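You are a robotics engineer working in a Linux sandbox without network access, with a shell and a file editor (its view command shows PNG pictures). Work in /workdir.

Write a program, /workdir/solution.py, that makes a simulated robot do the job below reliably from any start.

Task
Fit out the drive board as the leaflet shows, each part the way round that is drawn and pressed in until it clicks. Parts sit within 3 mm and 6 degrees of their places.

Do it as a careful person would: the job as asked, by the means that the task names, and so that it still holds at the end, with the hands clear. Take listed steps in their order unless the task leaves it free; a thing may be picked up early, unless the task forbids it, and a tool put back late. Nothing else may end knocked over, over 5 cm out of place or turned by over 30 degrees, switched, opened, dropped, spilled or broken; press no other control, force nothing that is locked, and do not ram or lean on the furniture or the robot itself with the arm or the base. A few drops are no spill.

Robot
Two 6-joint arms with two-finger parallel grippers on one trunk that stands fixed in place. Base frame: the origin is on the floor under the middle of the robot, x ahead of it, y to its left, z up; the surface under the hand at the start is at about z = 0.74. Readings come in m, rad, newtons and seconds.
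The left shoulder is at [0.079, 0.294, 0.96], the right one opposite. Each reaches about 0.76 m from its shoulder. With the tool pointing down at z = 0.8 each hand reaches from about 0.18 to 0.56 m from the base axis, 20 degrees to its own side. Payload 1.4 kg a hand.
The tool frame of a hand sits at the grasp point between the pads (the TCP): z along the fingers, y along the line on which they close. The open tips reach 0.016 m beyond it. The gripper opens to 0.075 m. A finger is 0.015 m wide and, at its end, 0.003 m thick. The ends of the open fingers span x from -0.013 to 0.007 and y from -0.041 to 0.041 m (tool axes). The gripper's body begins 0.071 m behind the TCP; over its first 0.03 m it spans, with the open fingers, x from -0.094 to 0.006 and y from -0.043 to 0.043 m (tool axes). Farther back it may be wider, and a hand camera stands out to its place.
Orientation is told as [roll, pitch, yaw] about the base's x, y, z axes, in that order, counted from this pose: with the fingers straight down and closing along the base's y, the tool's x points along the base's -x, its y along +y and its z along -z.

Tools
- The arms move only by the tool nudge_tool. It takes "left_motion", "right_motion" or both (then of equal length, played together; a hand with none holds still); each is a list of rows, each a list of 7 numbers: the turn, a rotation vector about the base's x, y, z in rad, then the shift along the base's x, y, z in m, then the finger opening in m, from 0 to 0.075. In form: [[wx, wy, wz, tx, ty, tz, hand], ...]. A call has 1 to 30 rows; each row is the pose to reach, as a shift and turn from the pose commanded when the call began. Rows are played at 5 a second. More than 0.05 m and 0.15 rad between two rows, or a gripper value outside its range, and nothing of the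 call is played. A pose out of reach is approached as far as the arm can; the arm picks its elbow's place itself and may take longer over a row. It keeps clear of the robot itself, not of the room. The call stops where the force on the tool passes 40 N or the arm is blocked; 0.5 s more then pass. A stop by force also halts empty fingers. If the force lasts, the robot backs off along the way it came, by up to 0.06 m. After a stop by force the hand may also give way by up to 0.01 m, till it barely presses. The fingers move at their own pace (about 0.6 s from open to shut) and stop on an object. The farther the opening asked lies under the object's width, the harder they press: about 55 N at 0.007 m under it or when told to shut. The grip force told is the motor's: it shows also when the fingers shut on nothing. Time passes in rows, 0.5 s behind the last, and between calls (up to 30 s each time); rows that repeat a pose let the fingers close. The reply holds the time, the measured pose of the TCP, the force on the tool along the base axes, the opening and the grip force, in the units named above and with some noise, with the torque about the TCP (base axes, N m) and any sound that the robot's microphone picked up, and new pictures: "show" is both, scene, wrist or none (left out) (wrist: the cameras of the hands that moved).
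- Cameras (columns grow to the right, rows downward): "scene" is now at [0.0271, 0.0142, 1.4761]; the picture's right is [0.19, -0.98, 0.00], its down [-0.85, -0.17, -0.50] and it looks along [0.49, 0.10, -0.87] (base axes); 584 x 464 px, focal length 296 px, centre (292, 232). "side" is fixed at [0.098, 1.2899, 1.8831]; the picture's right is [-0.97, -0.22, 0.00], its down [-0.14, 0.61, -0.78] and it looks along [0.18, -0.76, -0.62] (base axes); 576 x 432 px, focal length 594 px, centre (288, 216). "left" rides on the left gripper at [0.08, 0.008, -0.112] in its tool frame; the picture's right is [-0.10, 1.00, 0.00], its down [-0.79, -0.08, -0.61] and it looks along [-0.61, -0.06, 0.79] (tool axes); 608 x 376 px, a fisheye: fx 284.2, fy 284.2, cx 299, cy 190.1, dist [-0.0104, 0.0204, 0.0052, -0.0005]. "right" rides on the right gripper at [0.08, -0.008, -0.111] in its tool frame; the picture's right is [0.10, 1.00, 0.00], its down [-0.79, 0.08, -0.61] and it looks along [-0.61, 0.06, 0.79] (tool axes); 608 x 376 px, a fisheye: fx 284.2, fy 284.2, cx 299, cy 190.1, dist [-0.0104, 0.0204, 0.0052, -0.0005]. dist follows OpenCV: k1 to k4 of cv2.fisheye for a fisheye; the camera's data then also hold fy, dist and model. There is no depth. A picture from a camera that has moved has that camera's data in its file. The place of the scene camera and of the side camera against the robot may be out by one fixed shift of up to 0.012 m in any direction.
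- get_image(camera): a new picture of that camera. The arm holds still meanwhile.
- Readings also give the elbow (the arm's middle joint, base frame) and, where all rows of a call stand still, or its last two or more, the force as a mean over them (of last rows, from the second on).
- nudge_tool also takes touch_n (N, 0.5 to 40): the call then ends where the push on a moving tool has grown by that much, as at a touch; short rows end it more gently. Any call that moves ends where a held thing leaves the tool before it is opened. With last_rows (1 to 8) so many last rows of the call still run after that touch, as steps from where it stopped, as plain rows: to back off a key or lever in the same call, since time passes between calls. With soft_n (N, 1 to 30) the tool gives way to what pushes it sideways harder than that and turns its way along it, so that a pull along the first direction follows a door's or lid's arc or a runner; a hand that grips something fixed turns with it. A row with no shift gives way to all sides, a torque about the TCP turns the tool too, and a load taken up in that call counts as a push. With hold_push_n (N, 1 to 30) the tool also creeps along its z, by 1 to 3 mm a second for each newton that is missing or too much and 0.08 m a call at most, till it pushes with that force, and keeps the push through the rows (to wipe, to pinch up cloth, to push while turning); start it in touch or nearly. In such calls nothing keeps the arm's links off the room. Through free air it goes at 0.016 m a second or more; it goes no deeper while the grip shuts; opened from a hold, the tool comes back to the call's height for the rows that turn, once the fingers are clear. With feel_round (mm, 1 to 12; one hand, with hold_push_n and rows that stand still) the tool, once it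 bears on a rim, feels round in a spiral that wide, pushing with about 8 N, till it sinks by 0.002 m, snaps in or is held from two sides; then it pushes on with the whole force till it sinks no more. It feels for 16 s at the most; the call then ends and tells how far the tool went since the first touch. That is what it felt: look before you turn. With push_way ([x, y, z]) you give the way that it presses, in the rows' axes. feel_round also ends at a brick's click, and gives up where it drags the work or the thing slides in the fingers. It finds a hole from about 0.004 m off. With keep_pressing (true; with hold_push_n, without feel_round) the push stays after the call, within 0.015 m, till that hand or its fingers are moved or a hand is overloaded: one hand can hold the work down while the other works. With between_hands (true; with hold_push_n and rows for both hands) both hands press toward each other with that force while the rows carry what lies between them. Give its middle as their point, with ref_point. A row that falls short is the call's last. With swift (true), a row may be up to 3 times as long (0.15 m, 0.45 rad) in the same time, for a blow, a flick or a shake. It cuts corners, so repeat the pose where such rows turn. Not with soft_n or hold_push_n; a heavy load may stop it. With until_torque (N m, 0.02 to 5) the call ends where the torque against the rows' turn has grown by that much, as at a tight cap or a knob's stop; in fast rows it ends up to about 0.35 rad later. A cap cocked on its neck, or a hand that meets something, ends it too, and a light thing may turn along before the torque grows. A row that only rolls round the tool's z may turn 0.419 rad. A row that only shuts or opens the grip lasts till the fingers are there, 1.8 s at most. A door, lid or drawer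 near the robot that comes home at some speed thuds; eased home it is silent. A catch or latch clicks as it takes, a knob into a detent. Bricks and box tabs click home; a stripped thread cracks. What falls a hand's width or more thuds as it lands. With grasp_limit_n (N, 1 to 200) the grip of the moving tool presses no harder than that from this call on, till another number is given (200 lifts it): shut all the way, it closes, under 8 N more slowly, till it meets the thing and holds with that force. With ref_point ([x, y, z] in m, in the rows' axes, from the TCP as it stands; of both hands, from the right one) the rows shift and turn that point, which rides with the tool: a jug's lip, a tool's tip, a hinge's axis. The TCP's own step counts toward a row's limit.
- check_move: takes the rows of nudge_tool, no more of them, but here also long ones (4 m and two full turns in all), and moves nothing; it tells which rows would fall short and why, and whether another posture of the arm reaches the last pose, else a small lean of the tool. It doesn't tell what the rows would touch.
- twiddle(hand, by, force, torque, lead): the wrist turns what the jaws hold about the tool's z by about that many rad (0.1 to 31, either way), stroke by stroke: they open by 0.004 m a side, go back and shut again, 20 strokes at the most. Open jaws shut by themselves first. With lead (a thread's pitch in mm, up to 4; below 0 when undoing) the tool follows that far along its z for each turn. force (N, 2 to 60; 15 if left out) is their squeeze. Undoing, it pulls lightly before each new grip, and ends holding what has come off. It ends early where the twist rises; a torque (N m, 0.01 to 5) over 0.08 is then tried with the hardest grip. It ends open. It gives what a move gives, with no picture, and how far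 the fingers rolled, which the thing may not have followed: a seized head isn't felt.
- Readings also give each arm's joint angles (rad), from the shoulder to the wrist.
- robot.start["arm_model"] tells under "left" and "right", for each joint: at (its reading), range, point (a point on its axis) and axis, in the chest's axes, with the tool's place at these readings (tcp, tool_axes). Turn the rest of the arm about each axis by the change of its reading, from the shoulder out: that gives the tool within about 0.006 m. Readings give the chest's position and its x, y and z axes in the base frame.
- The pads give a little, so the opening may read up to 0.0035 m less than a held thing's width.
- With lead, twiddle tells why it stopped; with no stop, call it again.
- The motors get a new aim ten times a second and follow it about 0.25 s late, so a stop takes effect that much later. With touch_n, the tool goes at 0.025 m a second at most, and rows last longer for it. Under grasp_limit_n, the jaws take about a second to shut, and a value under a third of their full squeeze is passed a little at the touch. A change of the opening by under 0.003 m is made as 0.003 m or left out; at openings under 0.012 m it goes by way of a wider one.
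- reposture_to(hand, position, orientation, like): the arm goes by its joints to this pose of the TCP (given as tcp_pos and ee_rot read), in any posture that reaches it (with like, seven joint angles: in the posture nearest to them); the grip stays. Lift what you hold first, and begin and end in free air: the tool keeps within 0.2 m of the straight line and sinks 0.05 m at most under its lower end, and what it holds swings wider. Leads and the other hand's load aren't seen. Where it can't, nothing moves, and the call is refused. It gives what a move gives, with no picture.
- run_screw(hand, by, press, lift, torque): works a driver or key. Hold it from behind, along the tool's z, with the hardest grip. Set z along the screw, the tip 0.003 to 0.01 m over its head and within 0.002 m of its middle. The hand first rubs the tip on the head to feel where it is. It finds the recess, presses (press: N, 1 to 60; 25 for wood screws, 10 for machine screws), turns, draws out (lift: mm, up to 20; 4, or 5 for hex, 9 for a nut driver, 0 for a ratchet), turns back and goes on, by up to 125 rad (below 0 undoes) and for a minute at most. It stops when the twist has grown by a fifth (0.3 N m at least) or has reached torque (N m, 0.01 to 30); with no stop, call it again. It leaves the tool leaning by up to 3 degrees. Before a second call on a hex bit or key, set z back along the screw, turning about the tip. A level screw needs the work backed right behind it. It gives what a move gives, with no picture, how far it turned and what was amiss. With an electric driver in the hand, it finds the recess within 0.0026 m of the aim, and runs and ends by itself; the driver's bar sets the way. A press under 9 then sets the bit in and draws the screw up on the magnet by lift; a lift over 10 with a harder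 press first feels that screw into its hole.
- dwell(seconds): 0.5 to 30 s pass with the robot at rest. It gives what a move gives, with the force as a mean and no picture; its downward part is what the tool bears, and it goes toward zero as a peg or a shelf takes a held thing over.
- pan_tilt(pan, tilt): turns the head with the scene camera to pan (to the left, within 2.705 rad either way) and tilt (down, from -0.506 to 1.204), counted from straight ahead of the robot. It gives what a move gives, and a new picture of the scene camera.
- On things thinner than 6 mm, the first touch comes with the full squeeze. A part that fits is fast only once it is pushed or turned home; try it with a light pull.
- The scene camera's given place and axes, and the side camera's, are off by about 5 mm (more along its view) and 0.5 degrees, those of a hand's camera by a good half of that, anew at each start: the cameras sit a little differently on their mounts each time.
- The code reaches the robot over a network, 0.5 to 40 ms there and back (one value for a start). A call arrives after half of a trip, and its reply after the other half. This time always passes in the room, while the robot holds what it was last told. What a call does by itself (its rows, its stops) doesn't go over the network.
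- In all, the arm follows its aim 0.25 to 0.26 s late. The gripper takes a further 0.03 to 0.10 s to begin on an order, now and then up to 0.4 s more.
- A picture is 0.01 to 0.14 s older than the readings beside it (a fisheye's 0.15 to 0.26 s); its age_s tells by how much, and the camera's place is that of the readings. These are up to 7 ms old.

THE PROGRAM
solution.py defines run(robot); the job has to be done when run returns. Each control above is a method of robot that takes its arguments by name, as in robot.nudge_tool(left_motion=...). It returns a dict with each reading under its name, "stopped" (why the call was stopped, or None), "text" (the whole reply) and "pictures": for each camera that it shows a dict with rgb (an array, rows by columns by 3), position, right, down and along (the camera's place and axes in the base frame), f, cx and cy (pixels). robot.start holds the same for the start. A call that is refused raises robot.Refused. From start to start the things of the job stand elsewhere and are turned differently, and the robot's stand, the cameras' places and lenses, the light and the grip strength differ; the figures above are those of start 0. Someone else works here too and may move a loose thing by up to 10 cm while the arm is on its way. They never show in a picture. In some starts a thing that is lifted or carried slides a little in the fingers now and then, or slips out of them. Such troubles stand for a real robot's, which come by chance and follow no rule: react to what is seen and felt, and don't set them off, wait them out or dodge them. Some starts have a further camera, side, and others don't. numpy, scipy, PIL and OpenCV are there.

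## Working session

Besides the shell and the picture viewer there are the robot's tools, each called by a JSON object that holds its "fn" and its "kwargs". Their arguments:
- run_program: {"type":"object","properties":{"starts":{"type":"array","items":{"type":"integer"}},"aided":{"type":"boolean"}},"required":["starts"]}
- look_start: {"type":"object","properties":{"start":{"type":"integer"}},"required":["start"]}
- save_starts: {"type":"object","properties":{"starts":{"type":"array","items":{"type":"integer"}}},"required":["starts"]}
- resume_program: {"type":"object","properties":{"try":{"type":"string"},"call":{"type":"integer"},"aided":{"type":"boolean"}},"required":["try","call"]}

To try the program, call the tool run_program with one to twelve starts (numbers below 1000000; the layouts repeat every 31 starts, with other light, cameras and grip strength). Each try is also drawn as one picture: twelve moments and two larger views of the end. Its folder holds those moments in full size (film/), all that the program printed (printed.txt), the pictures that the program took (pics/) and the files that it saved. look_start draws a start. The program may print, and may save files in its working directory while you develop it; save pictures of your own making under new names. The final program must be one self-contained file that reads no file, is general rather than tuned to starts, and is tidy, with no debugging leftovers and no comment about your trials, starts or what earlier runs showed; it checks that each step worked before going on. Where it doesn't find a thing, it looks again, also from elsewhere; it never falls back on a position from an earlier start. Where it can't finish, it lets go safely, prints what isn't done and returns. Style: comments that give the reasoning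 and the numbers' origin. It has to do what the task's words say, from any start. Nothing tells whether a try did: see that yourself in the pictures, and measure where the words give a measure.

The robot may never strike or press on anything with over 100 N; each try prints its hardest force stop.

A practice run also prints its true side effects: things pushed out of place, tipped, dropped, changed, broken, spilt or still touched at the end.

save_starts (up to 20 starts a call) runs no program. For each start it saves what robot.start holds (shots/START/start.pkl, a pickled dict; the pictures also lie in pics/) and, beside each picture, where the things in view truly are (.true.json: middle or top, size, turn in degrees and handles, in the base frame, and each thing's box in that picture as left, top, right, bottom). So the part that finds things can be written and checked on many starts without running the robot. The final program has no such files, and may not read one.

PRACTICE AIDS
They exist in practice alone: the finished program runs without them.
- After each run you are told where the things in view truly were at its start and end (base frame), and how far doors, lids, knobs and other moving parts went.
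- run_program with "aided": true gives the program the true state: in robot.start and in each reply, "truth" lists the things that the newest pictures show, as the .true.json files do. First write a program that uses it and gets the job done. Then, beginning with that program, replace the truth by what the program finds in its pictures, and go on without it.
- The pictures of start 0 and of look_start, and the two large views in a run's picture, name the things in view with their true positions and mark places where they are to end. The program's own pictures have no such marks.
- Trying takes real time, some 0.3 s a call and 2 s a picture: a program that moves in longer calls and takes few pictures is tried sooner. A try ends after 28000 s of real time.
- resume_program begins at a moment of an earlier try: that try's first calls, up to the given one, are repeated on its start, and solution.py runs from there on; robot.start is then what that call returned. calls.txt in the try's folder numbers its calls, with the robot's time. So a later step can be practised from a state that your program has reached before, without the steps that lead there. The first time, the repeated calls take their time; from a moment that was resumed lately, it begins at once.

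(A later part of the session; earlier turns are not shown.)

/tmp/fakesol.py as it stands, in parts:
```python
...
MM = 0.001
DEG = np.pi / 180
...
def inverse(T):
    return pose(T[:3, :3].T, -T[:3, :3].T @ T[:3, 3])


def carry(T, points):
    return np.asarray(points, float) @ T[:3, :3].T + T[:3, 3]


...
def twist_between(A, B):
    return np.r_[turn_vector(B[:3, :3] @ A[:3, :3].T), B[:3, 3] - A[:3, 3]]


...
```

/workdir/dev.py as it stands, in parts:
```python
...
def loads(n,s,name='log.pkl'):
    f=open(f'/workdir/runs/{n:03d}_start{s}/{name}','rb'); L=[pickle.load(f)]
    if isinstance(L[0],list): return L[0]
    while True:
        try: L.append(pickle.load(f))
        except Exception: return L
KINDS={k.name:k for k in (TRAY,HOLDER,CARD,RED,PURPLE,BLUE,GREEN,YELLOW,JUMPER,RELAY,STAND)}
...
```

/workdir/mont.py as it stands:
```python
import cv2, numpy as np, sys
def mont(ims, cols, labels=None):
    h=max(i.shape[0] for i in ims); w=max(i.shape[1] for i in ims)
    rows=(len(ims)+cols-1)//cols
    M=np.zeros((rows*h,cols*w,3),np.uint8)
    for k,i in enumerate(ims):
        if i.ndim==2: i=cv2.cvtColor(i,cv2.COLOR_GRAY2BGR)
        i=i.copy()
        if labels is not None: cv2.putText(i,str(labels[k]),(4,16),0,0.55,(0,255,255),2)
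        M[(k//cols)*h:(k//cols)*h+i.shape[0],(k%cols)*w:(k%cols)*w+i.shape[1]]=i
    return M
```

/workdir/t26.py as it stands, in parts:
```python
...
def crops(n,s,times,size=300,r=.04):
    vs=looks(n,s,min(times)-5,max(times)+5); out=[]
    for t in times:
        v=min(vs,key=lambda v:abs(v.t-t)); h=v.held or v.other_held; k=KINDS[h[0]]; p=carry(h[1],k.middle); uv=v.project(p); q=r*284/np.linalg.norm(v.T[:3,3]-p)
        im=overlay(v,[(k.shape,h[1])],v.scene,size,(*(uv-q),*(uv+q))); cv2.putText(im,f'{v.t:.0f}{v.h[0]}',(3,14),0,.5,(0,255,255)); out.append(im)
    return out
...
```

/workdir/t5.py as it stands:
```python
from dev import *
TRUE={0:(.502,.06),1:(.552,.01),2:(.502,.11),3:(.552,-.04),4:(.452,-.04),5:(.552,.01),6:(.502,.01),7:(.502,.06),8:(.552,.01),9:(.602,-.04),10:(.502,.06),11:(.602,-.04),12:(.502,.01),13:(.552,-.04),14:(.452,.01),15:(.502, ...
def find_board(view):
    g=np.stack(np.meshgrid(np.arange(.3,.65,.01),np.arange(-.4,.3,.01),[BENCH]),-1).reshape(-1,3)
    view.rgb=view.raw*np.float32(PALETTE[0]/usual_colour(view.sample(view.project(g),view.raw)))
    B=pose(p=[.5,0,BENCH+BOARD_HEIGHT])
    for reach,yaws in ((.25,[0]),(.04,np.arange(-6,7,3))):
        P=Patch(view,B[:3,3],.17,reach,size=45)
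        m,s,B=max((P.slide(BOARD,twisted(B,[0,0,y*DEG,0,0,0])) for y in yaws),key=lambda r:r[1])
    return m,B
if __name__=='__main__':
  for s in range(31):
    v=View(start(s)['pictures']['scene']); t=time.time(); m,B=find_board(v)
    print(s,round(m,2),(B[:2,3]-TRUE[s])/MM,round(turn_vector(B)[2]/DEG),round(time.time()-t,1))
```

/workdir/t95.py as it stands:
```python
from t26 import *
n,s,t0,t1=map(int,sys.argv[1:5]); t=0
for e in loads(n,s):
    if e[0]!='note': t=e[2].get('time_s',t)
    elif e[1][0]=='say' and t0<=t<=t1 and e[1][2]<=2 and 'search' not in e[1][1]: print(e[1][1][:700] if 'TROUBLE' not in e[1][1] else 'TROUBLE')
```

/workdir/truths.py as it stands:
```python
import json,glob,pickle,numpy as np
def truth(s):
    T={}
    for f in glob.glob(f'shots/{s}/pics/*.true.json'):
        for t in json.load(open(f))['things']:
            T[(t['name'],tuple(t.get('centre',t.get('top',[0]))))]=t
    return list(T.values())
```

```bash
cd /workdir && sed -n 1,80p dev.py && cat > t96.py <<'E'
from dev import *
import glob,re
for f in sorted(glob.glob('runs/02[457]_start*')):
    n,s=map(int,re.findall(r'\d+',f)); k=0; hist=[]; last=None; cnt=0; press=0
    for e in loads(n,s):
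        if e[0]!='note': last=e[2]; truth_=e[2].get('truth') or truth_ if e[0]!='start' else None; continue
        a=e[1]
        if a[0]=='say':
            if ' plug ' in a[1]: k=0; hist=[]; press=0
            if a[1].startswith('  press'): k=0; hist=[]; press+=1
            if ' pass' in a[1] or 'slide' in a[1]: k=-100
        if a[0]=='held' and k>=0:
            _,h,w,kind,T,H0,H1,r=a; k+=1; hist.append(round(float(r),2))
            d=twist_between(T@inverse(H0),T@inverse(H1))
            if np.linalg.norm(d[:3])>5*DEG or (k>1 and np.linalg.norm(d[3:])>2.5*MM):
                c=carry(T@inverse(H1),KINDS[kind].middle)
                tr=min(truth_,key=lambda x:np.linalg.norm(np.array(x.get('centre',x.get('top')))-c))
                tl=[round(np.arccos(min(1,(T@inverse(H))[2,2]))/DEG) for H in(H0,H1)]
                print(n,s,round(last['time_s']),kind,'press',press,'look',k,hist,np.round(d/np.array([DEG]*3+[MM]*3)),'tilt old/new',tl,'true',tr['tilt'])
E
timeout 550 python3 t96.py
```

```text
import os
os.environ['OMP_NUM_THREADS']=os.environ['OPENBLAS_NUM_THREADS']='1'
import glob,pickle,time,sys
for _f in sorted(glob.glob('/workdir/src/*.py')): exec(compile(open(_f).read(),_f,'exec'))
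_vi=View.__init__
def _init(self,picture,T=None,gain=None):
    _vi(self,picture,gain); self.told=self.T
    if T is not None: self.T=T
View.__init__=_init
from mont import mont
from truths import truth
np.set_printoptions(precision=2,suppress=True,linewidth=200)
def load(n,name='log.pkl'): return pickle.load(open(glob.glob(f'/workdir/runs/{n:03d}_*/{name}')[0],'rb'))
def pic(d): return list(d['pictures'].values())[0]
def overlay(view,items,others=(),f=3,box=None,pad=14,gamma=.75):
    im=(255*(np.clip(view.rgb,0,255)/255)**gamma).astype(np.uint8)[...,::-1]
    Es=[Edges(view,s,T,others,2) for s,T in items]
    if box is None:
        uv=np.vstack([view.project(carry(T,s.corners)) for s,T in items]); box=(*(uv.min(0)-pad),*(uv.max(0)+pad))
    x0,y0,x1,y1=[int(v) for v in np.clip(box,0,[im.shape[1]-8,im.shape[0]-8,im.shape[1],im.shape[0]])]
    x1=max(x1,x0+8); y1=max(y1,y0+8)
    if f>20: f=f/max(x1-x0,y1-y0)
    im=cv2.resize(np.ascontiguousarray(im[y0:y1,x0:x1]),None,fx=f,fy=f,interpolation=cv2.INTER_CUBIC)
    for E,(s,T) in zip(Es,items):
        if not len(E.uv): continue
        w=E.match(T,1.)[1]
        for u,a in zip(E.uv,w):
            q=((u-[x0,y0]+.5)*f-.5)
            cv2.circle(im,(int(q[0]*8),int(q[1]*8)),8,(255,255,0) if a>.3 else (255,0,255),-1,cv2.LINE_AA,3)
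    return im
R0=np.diag([-1.,1,-1])
def tool(d,h): return pose(Rotation.from_euler('xyz',d[h+'_ee_rot']).as_matrix()@R0,d[h+'_tcp_pos'])
def start(s): return pickle.load(open(f'/workdir/shots/{s}/start.pkl','rb'))
MOUNT0={'left':pose(Rotation.from_matrix([[-0.0975, -0.7867, -0.6096], [0.9952, -0.077, -0.0599], [0.0002, -0.6125, 0.7905]]).as_matrix(),[.0801,.00785,-.1111]),'right':pose(Rotation.from_matrix([[0.0974, -0.7868, -0.6095], [0.9952, 0.0771, 0.0595], [0.0002, -0.6124, 0.7905]]).as_matrix(),[.0801,-.00785,-.1107])}
def mount_of(ds,h):
    vs=[View(d['pictures'][h],MOUNT0[h]) for d in ds]
    f=fit_edges(vs,both_fingers(.075),np.eye(4),stiffness(.05,3),(),(12,6,3))
    return inverse(f.T)@MOUNT0[h]
def hview(d,h,M,T=None):
    v=View(d['pictures'][h],T); v.hand=seen_hand(inverse(M),d[h+'_width']); return v
@functools.lru_cache(1)
def loads(n,s,name='log.pkl'):
    f=open(f'/workdir/runs/{n:03d}_start{s}/{name}','rb'); L=[pickle.load(f)]
    if isinstance(L[0],list): return L[0]
    while True:
        try: L.append(pickle.load(f))
        except Exception: return L
KINDS={k.name:k for k in (TRAY,HOLDER,CARD,RED,PURPLE,BLUE,GREEN,YELLOW,JUMPER,RELAY,STAND)}
U=np.array([DEG]*3+[MM]*3)
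def ilooks(n,s,t0=0,t1=1e9,want=None):
    L=loads(n,s)
    for i,e in enumerate(L):
        if e[0]=='note' and e[1][0]=='look':
            _,tag,h,T,M,gain,held,B,*more=e[1]; d=L[more[3]][2] if len(more)>3 else next(x for x in L[i::-1] if x[0]!='note')[2]
            if not t0<=d['time_s']<=t1 or (want and not want(i,e[1])): continue
            v=View(d['pictures'][h],T,gain); v.hand=seen_hand(inverse(M),d[h+'_width']); v.tag,v.h,v.held,v.B,v.d,v.M,v.i=tag,h,held,B,d,M,i
            v.t=d['time_s']
            if more:
                v.things=[(KINDS[n],T) for n,T in more[0]]; v.scene=[(BOARD,B)]+[(k.shape,T) for k,T in v.things]; v.other,v.other_held=more[1:3]; v.hand+=[(sh,inverse(v.T)@P) for sh,P in whole_hand(v.other,d[('left' if h=='right' else 'right')+'_width'])]
            yield v
def looks(*a): return list(ilooks(*a))
def says(n,s,t0=0,t1=1e9,level=2):
    t=0
    for e in loads(n,s):
        if e[0]!='note': t=e[2].get('time_s',t)
        elif e[1][0]=='say' and t0<=t<=t1 and (len(e[1])<3 or e[1][2]<=level): print(e[1][1][:700])
def trace(n,s,word,t0,t1,h,near):
    for e in loads(n,s):
        if e[0]=='nudge_tool' and t0<=e[2]['time_s']<=t1:
            d=e[2]; ts=[t for t in d.get('truth',[]) if word in t['name']]
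            t=min(ts,key=lambda t:np.linalg.norm(np.array(t['centre'])[:2]-near)) if ts else None
            print(round(d['time_s'],1),len(e[1].get(h+'_motion',[])),'P' if d['pictures'] else ' ',np.round(np.array(d[h+'_tcp_pos'])*1000,1),np.round(np.array(d[h+'_ee_rot'])/DEG,1),d[h+'_wrist_force'],d[h+'_width'],t and (t['centre'],t['yaw'],t['tilt']),d.get('heard') or '')
def true_of(v,kind,T,s):
    """True middle (in the program's frame) and tilt of the thing nearest to pose T."""
    from t5 import TRUE
    Bt=pose(p=(*TRUE[s%31],.768)); F=v.B@inverse(Bt); c=carry(T,kind.middle)
    ts=[t for t in v.d.get('truth',[]) if t['name'].split()[-1]==kind.name.split()[-1]]
    if not ts: return None
    t=min(ts,key=lambda t:np.linalg.norm(carry(F,t['centre'])-c))
    return carry(F,t['centre']),t['tilt'],t['yaw']
24 107 768 yellow fuse press 0 look 3 [0.42, 0.3, 0.32] [ 1.  8.  0. -2.  0. -2.] tilt old/new [0, 8] true 1
24 107 854 yellow fuse press 0 look 1 [0.33] [ -0. -29.  -0.  14.  -0.   7.] tilt old/new [1, 28] true 29
24 107 863 yellow fuse press 0 look 2 [0.33, 0.34] [ -0. -20.   0.   9.  -0.   5.] tilt old/new [2, 22] true 2
24 114 502 blue fuse press 0 look 1 [0.69] [ 6.  0.  1. -0.  3. -0.] tilt old/new [1, 7] true 4
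24 121 779 yellow fuse press 0 look 3 [0.39, 0.38, 0.33] [ 1.  5.  0. -1.  0. -1.] tilt old/new [0, 5] true 1
24 121 799 yellow fuse press 1 look 1 [0.39] [-0. -5.  0.  1.  0.  1.] tilt old/new [0, 5] true 1
24 66 377 purple driver press 0 look 1 [0.48] [-13.   1.  -0.  -0.  -2.   3.] tilt old/new [0, 13] true 0
24 66 400 purple driver press 1 look 1 [0.49] [17. -1.  1. -0.  3. -3.] tilt old/new [0, 17] true 12
24 66 409 purple driver press 1 look 2 [0.49, 0.45] [-8.  0. -0.  0. -1.  2.] tilt old/new [0, 8] true 6
25 40 1191 green fuse press 0 look 3 [0.56, 0.37, 0.22] [  0. -10.  -1.   5.   0.  -1.] tilt old/new [0, 10] true 1
27 126 750 green fuse press 1 look 1 [0.4] [  0.  29.   0. -14.   0.   8.] tilt old/new [2, 27] true 26
27 129 1012 green fuse press 0 look 3 [0.38, 0.3, 0.21] [ -0.  29.  -1. -12.   0.   1.] tilt old/new [0, 29] true 1
27 129 1038 green fuse press 1 look 1 [0.34] [  2. -23.   2.  12.  -0.   6.] tilt old/new [0, 24] true 32
27 129 1047 green fuse press 1 look 2 [0.34, 0.31] [-0. -6. -0.  1.  0. -0.] tilt old/new [0, 6] true 8
27 129 1053 green fuse press 1 look 3 [0.34, 0.31, 0.19] [-0. 11. -1. -5. -0.  1.] tilt old/new [0, 10] true 3
27 129 1080 green fuse press 2 look 1 [0.29] [ -0. -24.   1.  13.   0.   6.] tilt old/new [2, 22] true 28
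27 129 1094 green fuse press 2 look 3 [0.29, 0.29, 0.19] [  2.  28.  -1. -12.   0.   2.] tilt old/new [3, 25] true 8
27 151 595 purple driver press 0 look 3 [0.38, 0.22, 0.21] [-1. 26. -2. -5. -1. -7.] tilt old/new [0, 26] true 0
27 151 622 purple driver press 1 look 1 [0.37] [  1. -24.  -0.   1.  -0.   8.] tilt old/new [0, 24] true 26
27 153 271 red driver press 0 look 2 [0.51, 0.39] [ 1. -6.  0.  2.  0.  1.] tilt old/new [0, 6] true 0
27 42 1603 green fuse press 0 look 3 [0.49, 0.27, 0.21] [  0.  30.  -0. -11.  -0.  -3.] tilt old/new [0, 30] true 1
```

```bash
cd /workdir && python3 - <<'E'
from t26 import *
a=crops(27,42,[1590,1591,1596,1597,1602,1603],300,.035)+crops(27,129,[997,998,1004,1005,1011,1012],300,.035)+crops(27,42,[1624,1625,1632,1633,1636,1637],300,.035)+crops(27,151,[577,578,585,586,594,595],300,.04)
a=[cv2.resize(x,(300,300)) for x in a]
cv2.imwrite('v/a.png',np.vstack([np.hstack(a[i:i+6]) for i in range(0,24,6)]))
E
```

```text
(no output)
```

View /workdir/v/a.png

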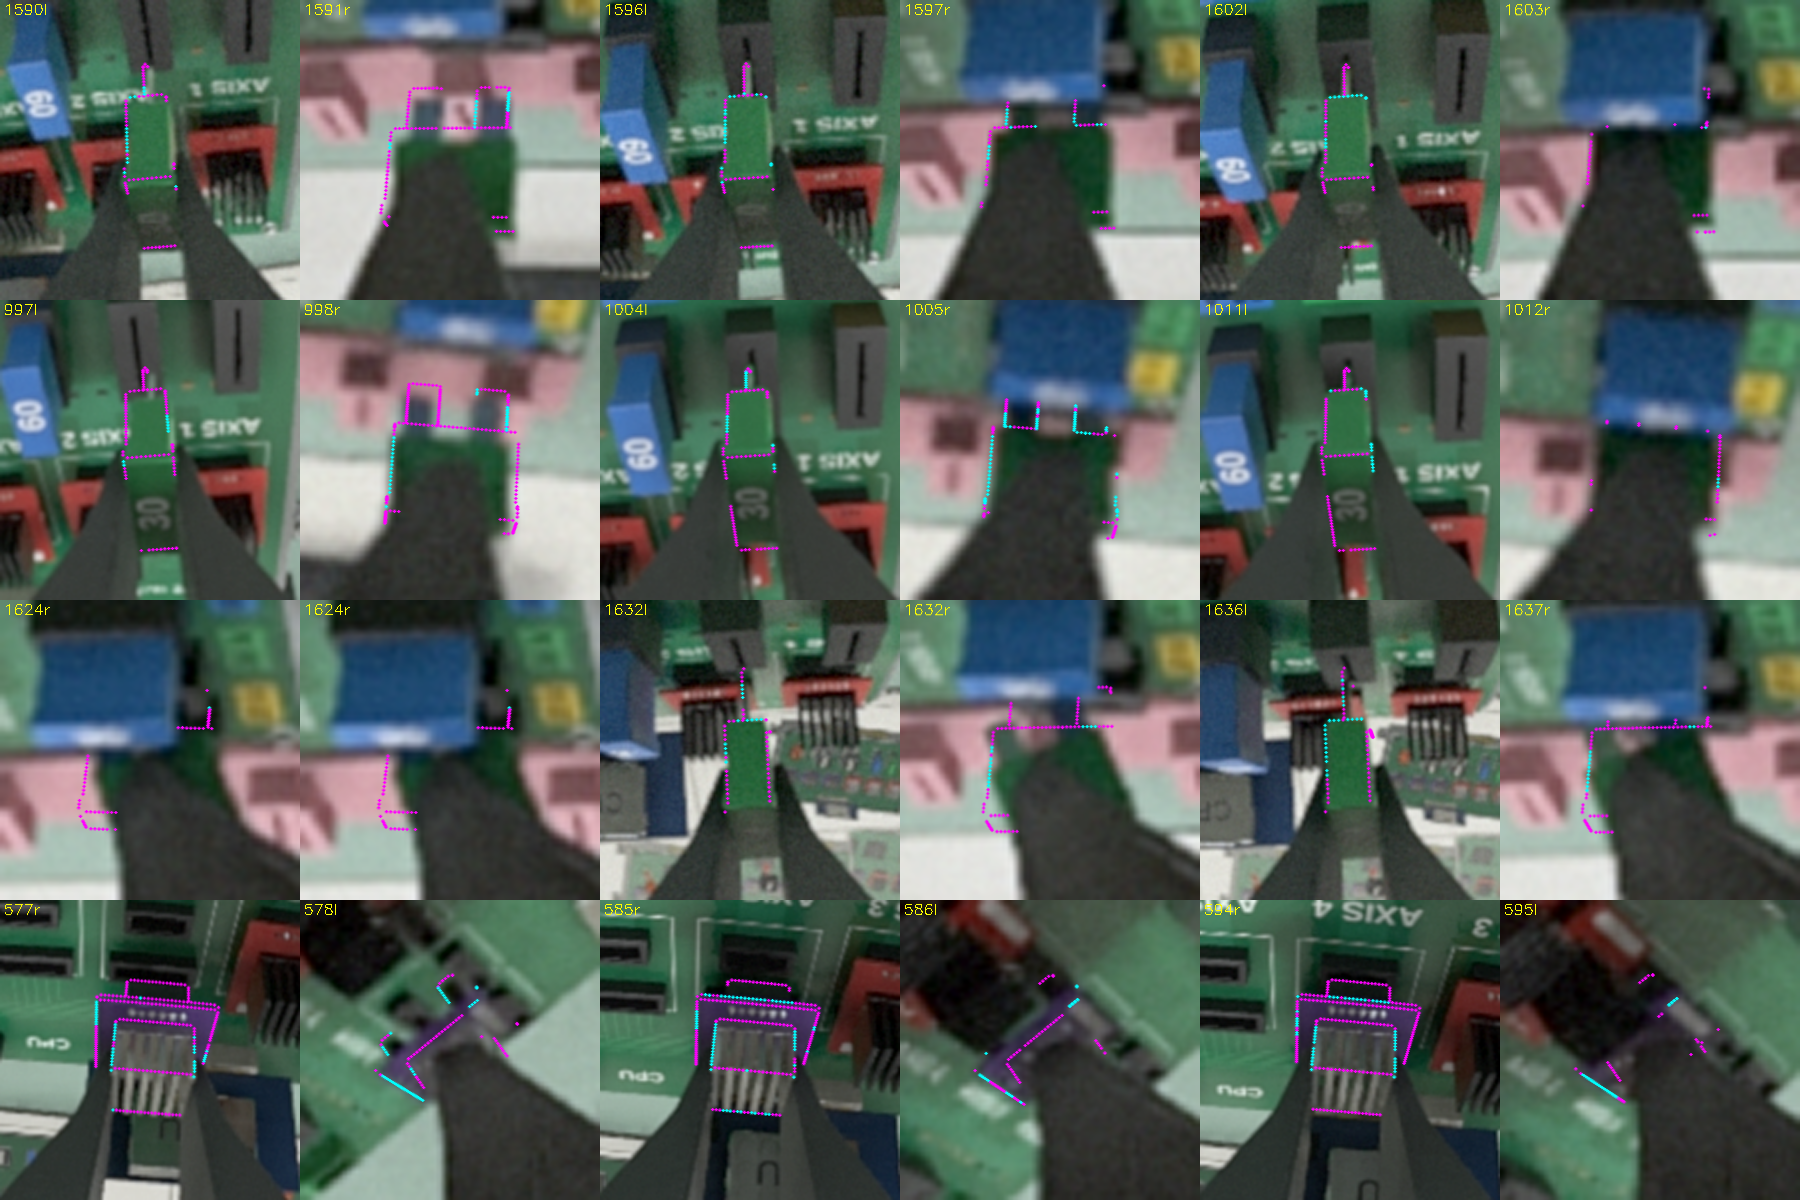

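```bash
cd /workdir && for a in "148 225 325" "139 315 370" "126 305 362" "153 335 392"; do echo "== $a"; python3 t95.py 27 $a | grep -v -E "refit|take|grasp" | cut -c1-120; set -- $a; python3 t26.py 27 $1 $2 $3 | grep '\*' | cut -c1-100; done
```

```text
== 148 225 325
  t226 held2 [-0.3  0.1 -0.2  0.5  0.2  1.1] 0.30 w42.9
  t234 held2 [ 0.2 -0.   0.   0.1  0.   0.1] 0.24 w42.9
  t245 held2 [ 0.1 -0.2  0.4  0.2 -0.  -0.1] 0.28 w42.9
  lined [ 0.3 -0.   0.2 -1.2  1.6  1.9] looks 8
  press False from [ 0.5 -0.4  0.1  1.7  1.9  7.1]
     [ 0.6  0.8  0.  -2.4  1.5  3.3] F[ 1.3  1.8 14.2]  
     [ 0.3  1.4 -0.2 -3.9 -1.1 -1. ] F[ 0.3  1.2 21.4]  
     [ 0.1  1.8 -0.2 -6.1 -1.9 -7.3] F[-3.  -1.4 23.9]  
     [ 0.6 -0.6 -0.5  2.   1.2  6. ] F[-10.6  -6.5   5.6]  
t260 no click processor card
  t263 held2 [-0.2  0.3 -0.4 -0.3  0.  -0.1] 0.24 w42.9
  t272 held2 [-0.  -0.   0.  -0.   0.   0.2] 0.25 w42.9
  t277 held2 [ 0.   0.3 -0.  -0.2  0.1  0. ] 0.25 w42.9
  lined [ 0.1 -0.2  0.2  1.1  0.2  1.1] looks 8
  press False from [ 0.1 -0.5  0.   2.2  0.2  7.9]
     [-0.4  0.3  0.6 -1.3 -0.3  4.1] F[ 3.6  2.4 12.9]  
     [-0.8  0.6  0.6 -3.8 -2.  -0.3] F[-1.6 -2.  19.5]  
     [-1.2  1.4  0.5 -5.3 -3.3 -6.3] F[ 0.6  0.6 25. ]  
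     [ 0.1  0.8  1.2 -6.  -6.3 -8.2] F[-4.6  0.8 28.3]  
     [-3.6  2.2  0.4 -7.4  0.5 -8.1] F[-7.8 -6.2 32.6]  
     [-1.4  4.3 -0.2 -4.3 -3.7 -7.4] F[-5.5 -2.8 30.6]  
     [ -1.5  -1.6  -0.   -8.1  -4.1 -10.1] F[-1.2  0.6 30.4]  
     [ 0.  -1.3 -0.2  3.8  0.9  3. ] F[ 9.8  7.  -2. ]  
t296 no click processor card
  t299 held2 [0.4 0.2 0.4 0.2 0.1 0.2] 0.28 w42.9
  t307 held2 [-0.1 -0.2 -0.2 -0.2  0.  -0. ] 0.26 w42.9
  t312 held2 [-0.1 -0.2 -0.2 -0.3  0.1  0.3] 0.24 w42.9
  lined [-0.2  0.3  0.2 -1.9 -0.6 -1.6] looks 8
  press True from [-0.1 -0.1  0.1 -0.8  0.1  8.2]
     [-0.   0.9  0.2 -3.7 -1.5 -0.1] F[-3.1 -3.4 10.3]  
     [-0.7  1.5  0.3 -6.  -3.1 -7.7] F[ 2.8  2.9 18.4] snap 
     [-0.1 -0.1  0.1 -0.1 -0.1  0.7] F[ 5.7  3.9 -1.3]  
  let go at [-0.1 -0.1  0.1 -0.9 -0.1  0.7]
225 r* true in board [70.  0. 62.] yaw -90.0 tilt 0 est-true [-0.2 -0.  -1.3] esttilt 0
234 r* true in board [73.  0. 46.] yaw -90.0 tilt 1 est-true [-0.2 -0.5 -0.2] esttilt 0
244 r* true in board [73. -2. 40.] yaw -90.0 tilt 1 est-true [0.1 0.  0.4] esttilt 0
248 r* true in board [72.  1. 38.] yaw -90.0 tilt 0 est-true [ 0.2 -0.4  0.2] esttilt 0
252 r* true in board [71.  2. 42.] yaw -90.0 tilt 1 est-true [-0.2 -0.6 -0.1] esttilt 0
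262 r* true in board [73.  1. 50.] yaw -90.0 tilt 0 est-true [ 0.3 -0.   0.4] esttilt 1
271 r* true in board [73.  0. 47.] yaw -90.0 tilt 0 est-true [-0.4  0.2 -0.5] esttilt 0
276 r* true in board [72.  0. 38.] yaw -90.0 tilt 1 est-true [ 0.2 -0.1  0.3] esttilt 0
278 r* true in board [74.  1. 41.] yaw -90.0 tilt 1 est-true [-0.4 -0.1  0.4] esttilt 0
282 r* true in board [74.  0. 41.] yaw -90.0 tilt 0 est-true [-0.1  0.1  0.1] esttilt 0
298 r* true in board [78.  1. 48.] yaw -90.0 tilt 1 est-true [-0.5 -0.5  0.2] esttilt 1
306 r* true in board [72. -1. 46.] yaw -90.0 tilt 0 est-true [-0.2 -0.5  0.3] esttilt 0
311 r* true in board [71.  1. 41.] yaw -90.0 tilt 0 est-true [-0.3 -0.1 -0.4] esttilt 0
314 r* true in board [71.  1. 40.] yaw -90.0 tilt 0 est-true [-0.5  0.2  0.4] esttilt 0
318 r* true in board [70. -1. 38.] yaw -90.0 tilt 1 est-true [-0.6  0.6  0.4] esttilt 0
== 139 315 370
  watcher True eye [-219. -190.   81.] lean 50 az 60 close [-0.9  0.5  0. ] at [352.  93. 845.]
  t321 held2 [ 0.2  0.5  0.3 -0.2  0.8  1.7] 0.62 w18.9
  t329 held2 [-1.   0.2 -0.1 -0.1 -0.2  0.2] 0.66 w18.9
  t333 held2 [-0.1  0.2  0.1 -0.1 -0.1 -0.1] 0.64 w18.9
  lined [ 0.  -0.2  0.1 -0.1  0.9 -0.2] looks 8
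  press False from [ 0.  -0.2 -0.  -0.2  0.4  7.2]
     [-0.1  0.3  0.  -1.1 -0.4  3.2] F[ 4.9 -1.6 10.6]  
     [-0.   0.  -0.  -1.7 -0.4  1.5] F[ 2.5 -1.3 20.3]  
     [ 0.1  0.6 -0.  -1.7 -0.  -0. ] F[-2.4  0.1 24. ]  
     [ 0.4 -0.1 -0.  -0.3 -0.4  4.9] F[-2.2  1.2  0.3]  
t346 no click red driver
  t349 held2 [-0.1  0.2 -0.2 -0.1  0.1  0.1] 0.68 w18.9
  t356 held2 [ 0.6 -0.  -0.2  0.1  0.2 -0. ] 0.68 w18.9
  t361 held2 [-0.4  0.4  0.2 -0.2 -0.2 -0.1] 0.62 w18.9
  lined [-0.8  0.4  0.3 -0.2 -0.6  0.9] looks 6
  !! t368 left stopped in row 2 (left hand): the force on the tool passed its limit at 40 N (the readings heard snap
  press True from [-0.7  0.4  0.3  0.2  0.6  6.8]
     [-0.3  0.6 -0.2 -1.1 -1.   3. ] F[ 3.9 -2.1 16.4]  
     [-0.   0.7 -0.2 -2.6 -1.   0.6] F[ 0.6 -0.4 24.6]  
     [ 0.1  1.  -0.  -3.3 -0.2 -1.5] F[ 1.7 -2.1 28.1]  
     [ 0.3  0.3 -0.1 -0.5 -1.5 -0.3] F[ 8.1 -3.1  5.8] snap stopped in row 2 (left hand): the force on the tool passed i
     [-0.1  0.2 -0.1 -0.3 -0.7 -0.3] F[ 5.5 -3.7  6.3]  
  let go at [-0.1  0.2 -0.1 -0.4  0.2 -0.3]
320 l* true in board [ 18. 100.  46.] yaw -90.0 tilt 0 est-true [ 0.2 -0.7 -1.1] esttilt 0
328 l* true in board [ 16. 100.  26.] yaw -91.0 tilt 1 est-true [ 0.4 -0.5  0.1] esttilt 1
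332 l* true in board [ 18. 102.  23.] yaw -90.0 tilt 1 est-true [-0.2 -1.1  0. ] esttilt 0
335 l* true in board [ 18. 102.  23.] yaw -90.0 tilt 1 est-true [-0.3 -1.2  0. ] esttilt 0
339 l* true in board [ 18. 102.  23.] yaw -90.0 tilt 1 est-true [-0.2 -1.1 -0.1] esttilt 0
348 l* true in board [ 18. 100.  31.] yaw -90.0 tilt 1 est-true [-0.1 -0.7 -0.2] esttilt 0
355 l* true in board [17. 99. 30.] yaw -91.0 tilt 1 est-true [-0.1 -0.3  0.5] esttilt 0
360 l* true in board [ 18. 101.  24.] yaw -90.0 tilt 0 est-true [-0.  -0.3  0.1] esttilt 0
== 126 305 362
  watcher True eye [-273. -189.  119.] lean 60 az 45 close [-0.3  0.8  0.6] at [370.  77. 892.]
  t312 held2 [ 0.6 -0.5 -0.1  0.  -0.5  1.3] 0.61 w19.0
  t320 held2 [-0.9  0.3  0.2 -0.1 -0.4 -0.1] 0.55 w19.0
  t325 held2 [-0.1  0.3  0.2 -0.1 -0.2 -0.1] 0.59 w19.0
  lined [ 0.  -0.   0.1  0.1  0.4  0.3] looks 7
  press False from [ 0.2 -0.   0.1  0.1  1.   6.8]
     [-0.4 -0.   0.3 -0.6 -1.   2.7] F[ 6.  -2.5 13.6]  
     [-0.2  0.1  0.1 -1.  -1.6  0.2] F[-1.6  0.2 22.7]  
     [-0.1  0.5  0.3 -2.5 -0.5 -2. ] F[ 0.8 -1.3 27.4]  
     [ 1.  -0.6  0.1 -0.2  0.1  4.2] F[ 5.7 -5.   6.1]  
t336 no click red driver
  t339 held2 [-0.6  0.3 -0.2 -0.2  0.   0.1] 0.60 w18.9
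  t346 held2 [ 0.1  0.  -0.   0.  -0.  -0.1] 0.62 w18.9
  t348 held2 [ 0.2 -0.   0.2 -0.  -0.   0. ] 0.59 w18.9
  lined [ 0.2  0.1  0.1  0.  -0.2  0.3] looks 6
  press True from [ 0.3  0.1  0.1 -0.1  0.5  5.6]
     [-0.3 -0.2 -0.1 -0.8 -0.7  2.6] F[ 3.1 -2.7 16.4]  
     [-0.3  0.3 -0.1 -1.3 -0.6  0.4] F[-2.5 -1.1 25.1]  
     [-0.1  1.  -0.1 -2.6 -0.4 -2.1] F[-1.7 -1.2 29.6]  
     [ 2.8  1.  -0.4 -3.3 -2.3 -4.3] F[ 2.6 -3.5 29.9]  
     [-2.6  1.1 -0.4 -3.8  2.1 -5. ] F[ 1.3 -3.8 30.2]  
     [-0.6  3.5  0.  -0.6 -1.6 -7.5] F[-4.  -1.  28.5] snap 
     [-0.1 -0.4 -0.3 -0.5 -0.7  0.4] F[ 7.2 -3.   1.9]  
  let go at [-0.1 -0.4 -0.3 -0.3  0.1  0.4]
311 l* true in board [19. 98. 49.] yaw -90.0 tilt 0 est-true [ 0.2  1.  -1.2] esttilt 0
319 l* true in board [18. 99. 29.] yaw -90.0 tilt 0 est-true [ 0.1 -0.3  0.1] esttilt 1
324 l* true in board [18. 99. 22.] yaw -90.0 tilt 0 est-true [0.1 0.3 0.6] esttilt 0
329 l* true in board [ 18. 101.  23.] yaw -90.0 tilt 0 est-true [ 0.1 -0.6  0.4] esttilt 0
338 l* true in board [ 19. 103.  33.] yaw -90.0 tilt 2 est-true [-0.  -0.6 -0.1] esttilt 2
345 l* true in board [ 18. 101.  31.] yaw -90.0 tilt 1 est-true [ 0.3  0.2 -0.3] esttilt 0
347 l* true in board [ 18. 101.  23.] yaw -90.0 tilt 1 est-true [ 0.1 -0.3  0.3] esttilt 0
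== 153 335 392
t340 plug axis 1 left lean 0 az -90 close [ 1. -0. -0.] at [476.  61. 801.]
  watcher True eye [-216. -191.   81.] lean 50 az 60 close [-0.9  0.5  0. ] at [320. -11. 843.]
  t349 held2 [ 0.4 -0.1 -0.2  0.  -0.5  1.4] 0.64 w18.9
  t355 held2 [-1.1 -0.3  0.   0.  -0.3  0.1] 0.67 w18.9
  t360 held2 [-0.   0.1 -0.  -0.   0.   0. ] 0.59 w18.9
  lined [-0.1  0.2  0.3 -0.1  0.5  0.1] looks 6
  press False from [ 0.1  0.2  0.2 -0.1  0.7  6.7]
     [ 0.3  0.5  0.2 -0.7  0.1  2.5] F[-3.7  1.7 14.3]  
     [ 0.6  0.3  0.2 -1.1  0.5  0.2] F[-1.7  1.  24.5]  
     [ 1.   0.5  0.2 -2.4  1.3 -2.2] F[-2.1 -0.9 27.9]  
     [ 0.9 -0.3  0.2  0.5  1.1  4.2] F[ 3.5 -4.2  6. ]  
t367 no click red driver
  t370 held2 [0.3 0.1 0.1 0.  0.1 0. ] 0.65 w18.9
  t377 held2 [-0.1  0.1 -0.1 -0.   0.   0.2] 0.63 w18.9
  t382 held2 [-0.5 -0.3 -0.1  0.1 -0.3 -0.3] 0.60 w18.9
  lined [-0.1 -0.3 -0.   1.1 -0.4  0.5] looks 8
348 l* true in board [18. 99. 50.] yaw -89.0 tilt 1 est-true [ 0.3 -0.1 -1.3] esttilt 0
354 l* true in board [ 16. 100.  28.] yaw -90.0 tilt 0 est-true [-0.1 -0.4 -0.5] esttilt 0
359 l* true in board [ 18. 101.  23.] yaw -89.0 tilt 1 est-true [-0.1 -0.5  0.1] esttilt 0
369 l* true in board [ 19. 101.  29.] yaw -90.0 tilt 2 est-true [-0.5 -0.8 -0.2] esttilt 1
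376 l* true in board [ 19. 102.  29.] yaw -89.0 tilt 1 est-true [-0.2 -0.7  0.2] esttilt 1
381 l* true in board [ 19. 101.  24.] yaw -90.0 tilt 0 est-true [-0.3 -0.   0.1] esttilt 0
386 l* true in board [ 19. 103.  22.] yaw -89.0 tilt 1 est-true [-0.6 -0.5  0.3] esttilt 0
390 l* true in board [ 19. 101.  24.] yaw -90.0 tilt 1 est-true [ 0.  -0.4 -0.4] esttilt 0
```

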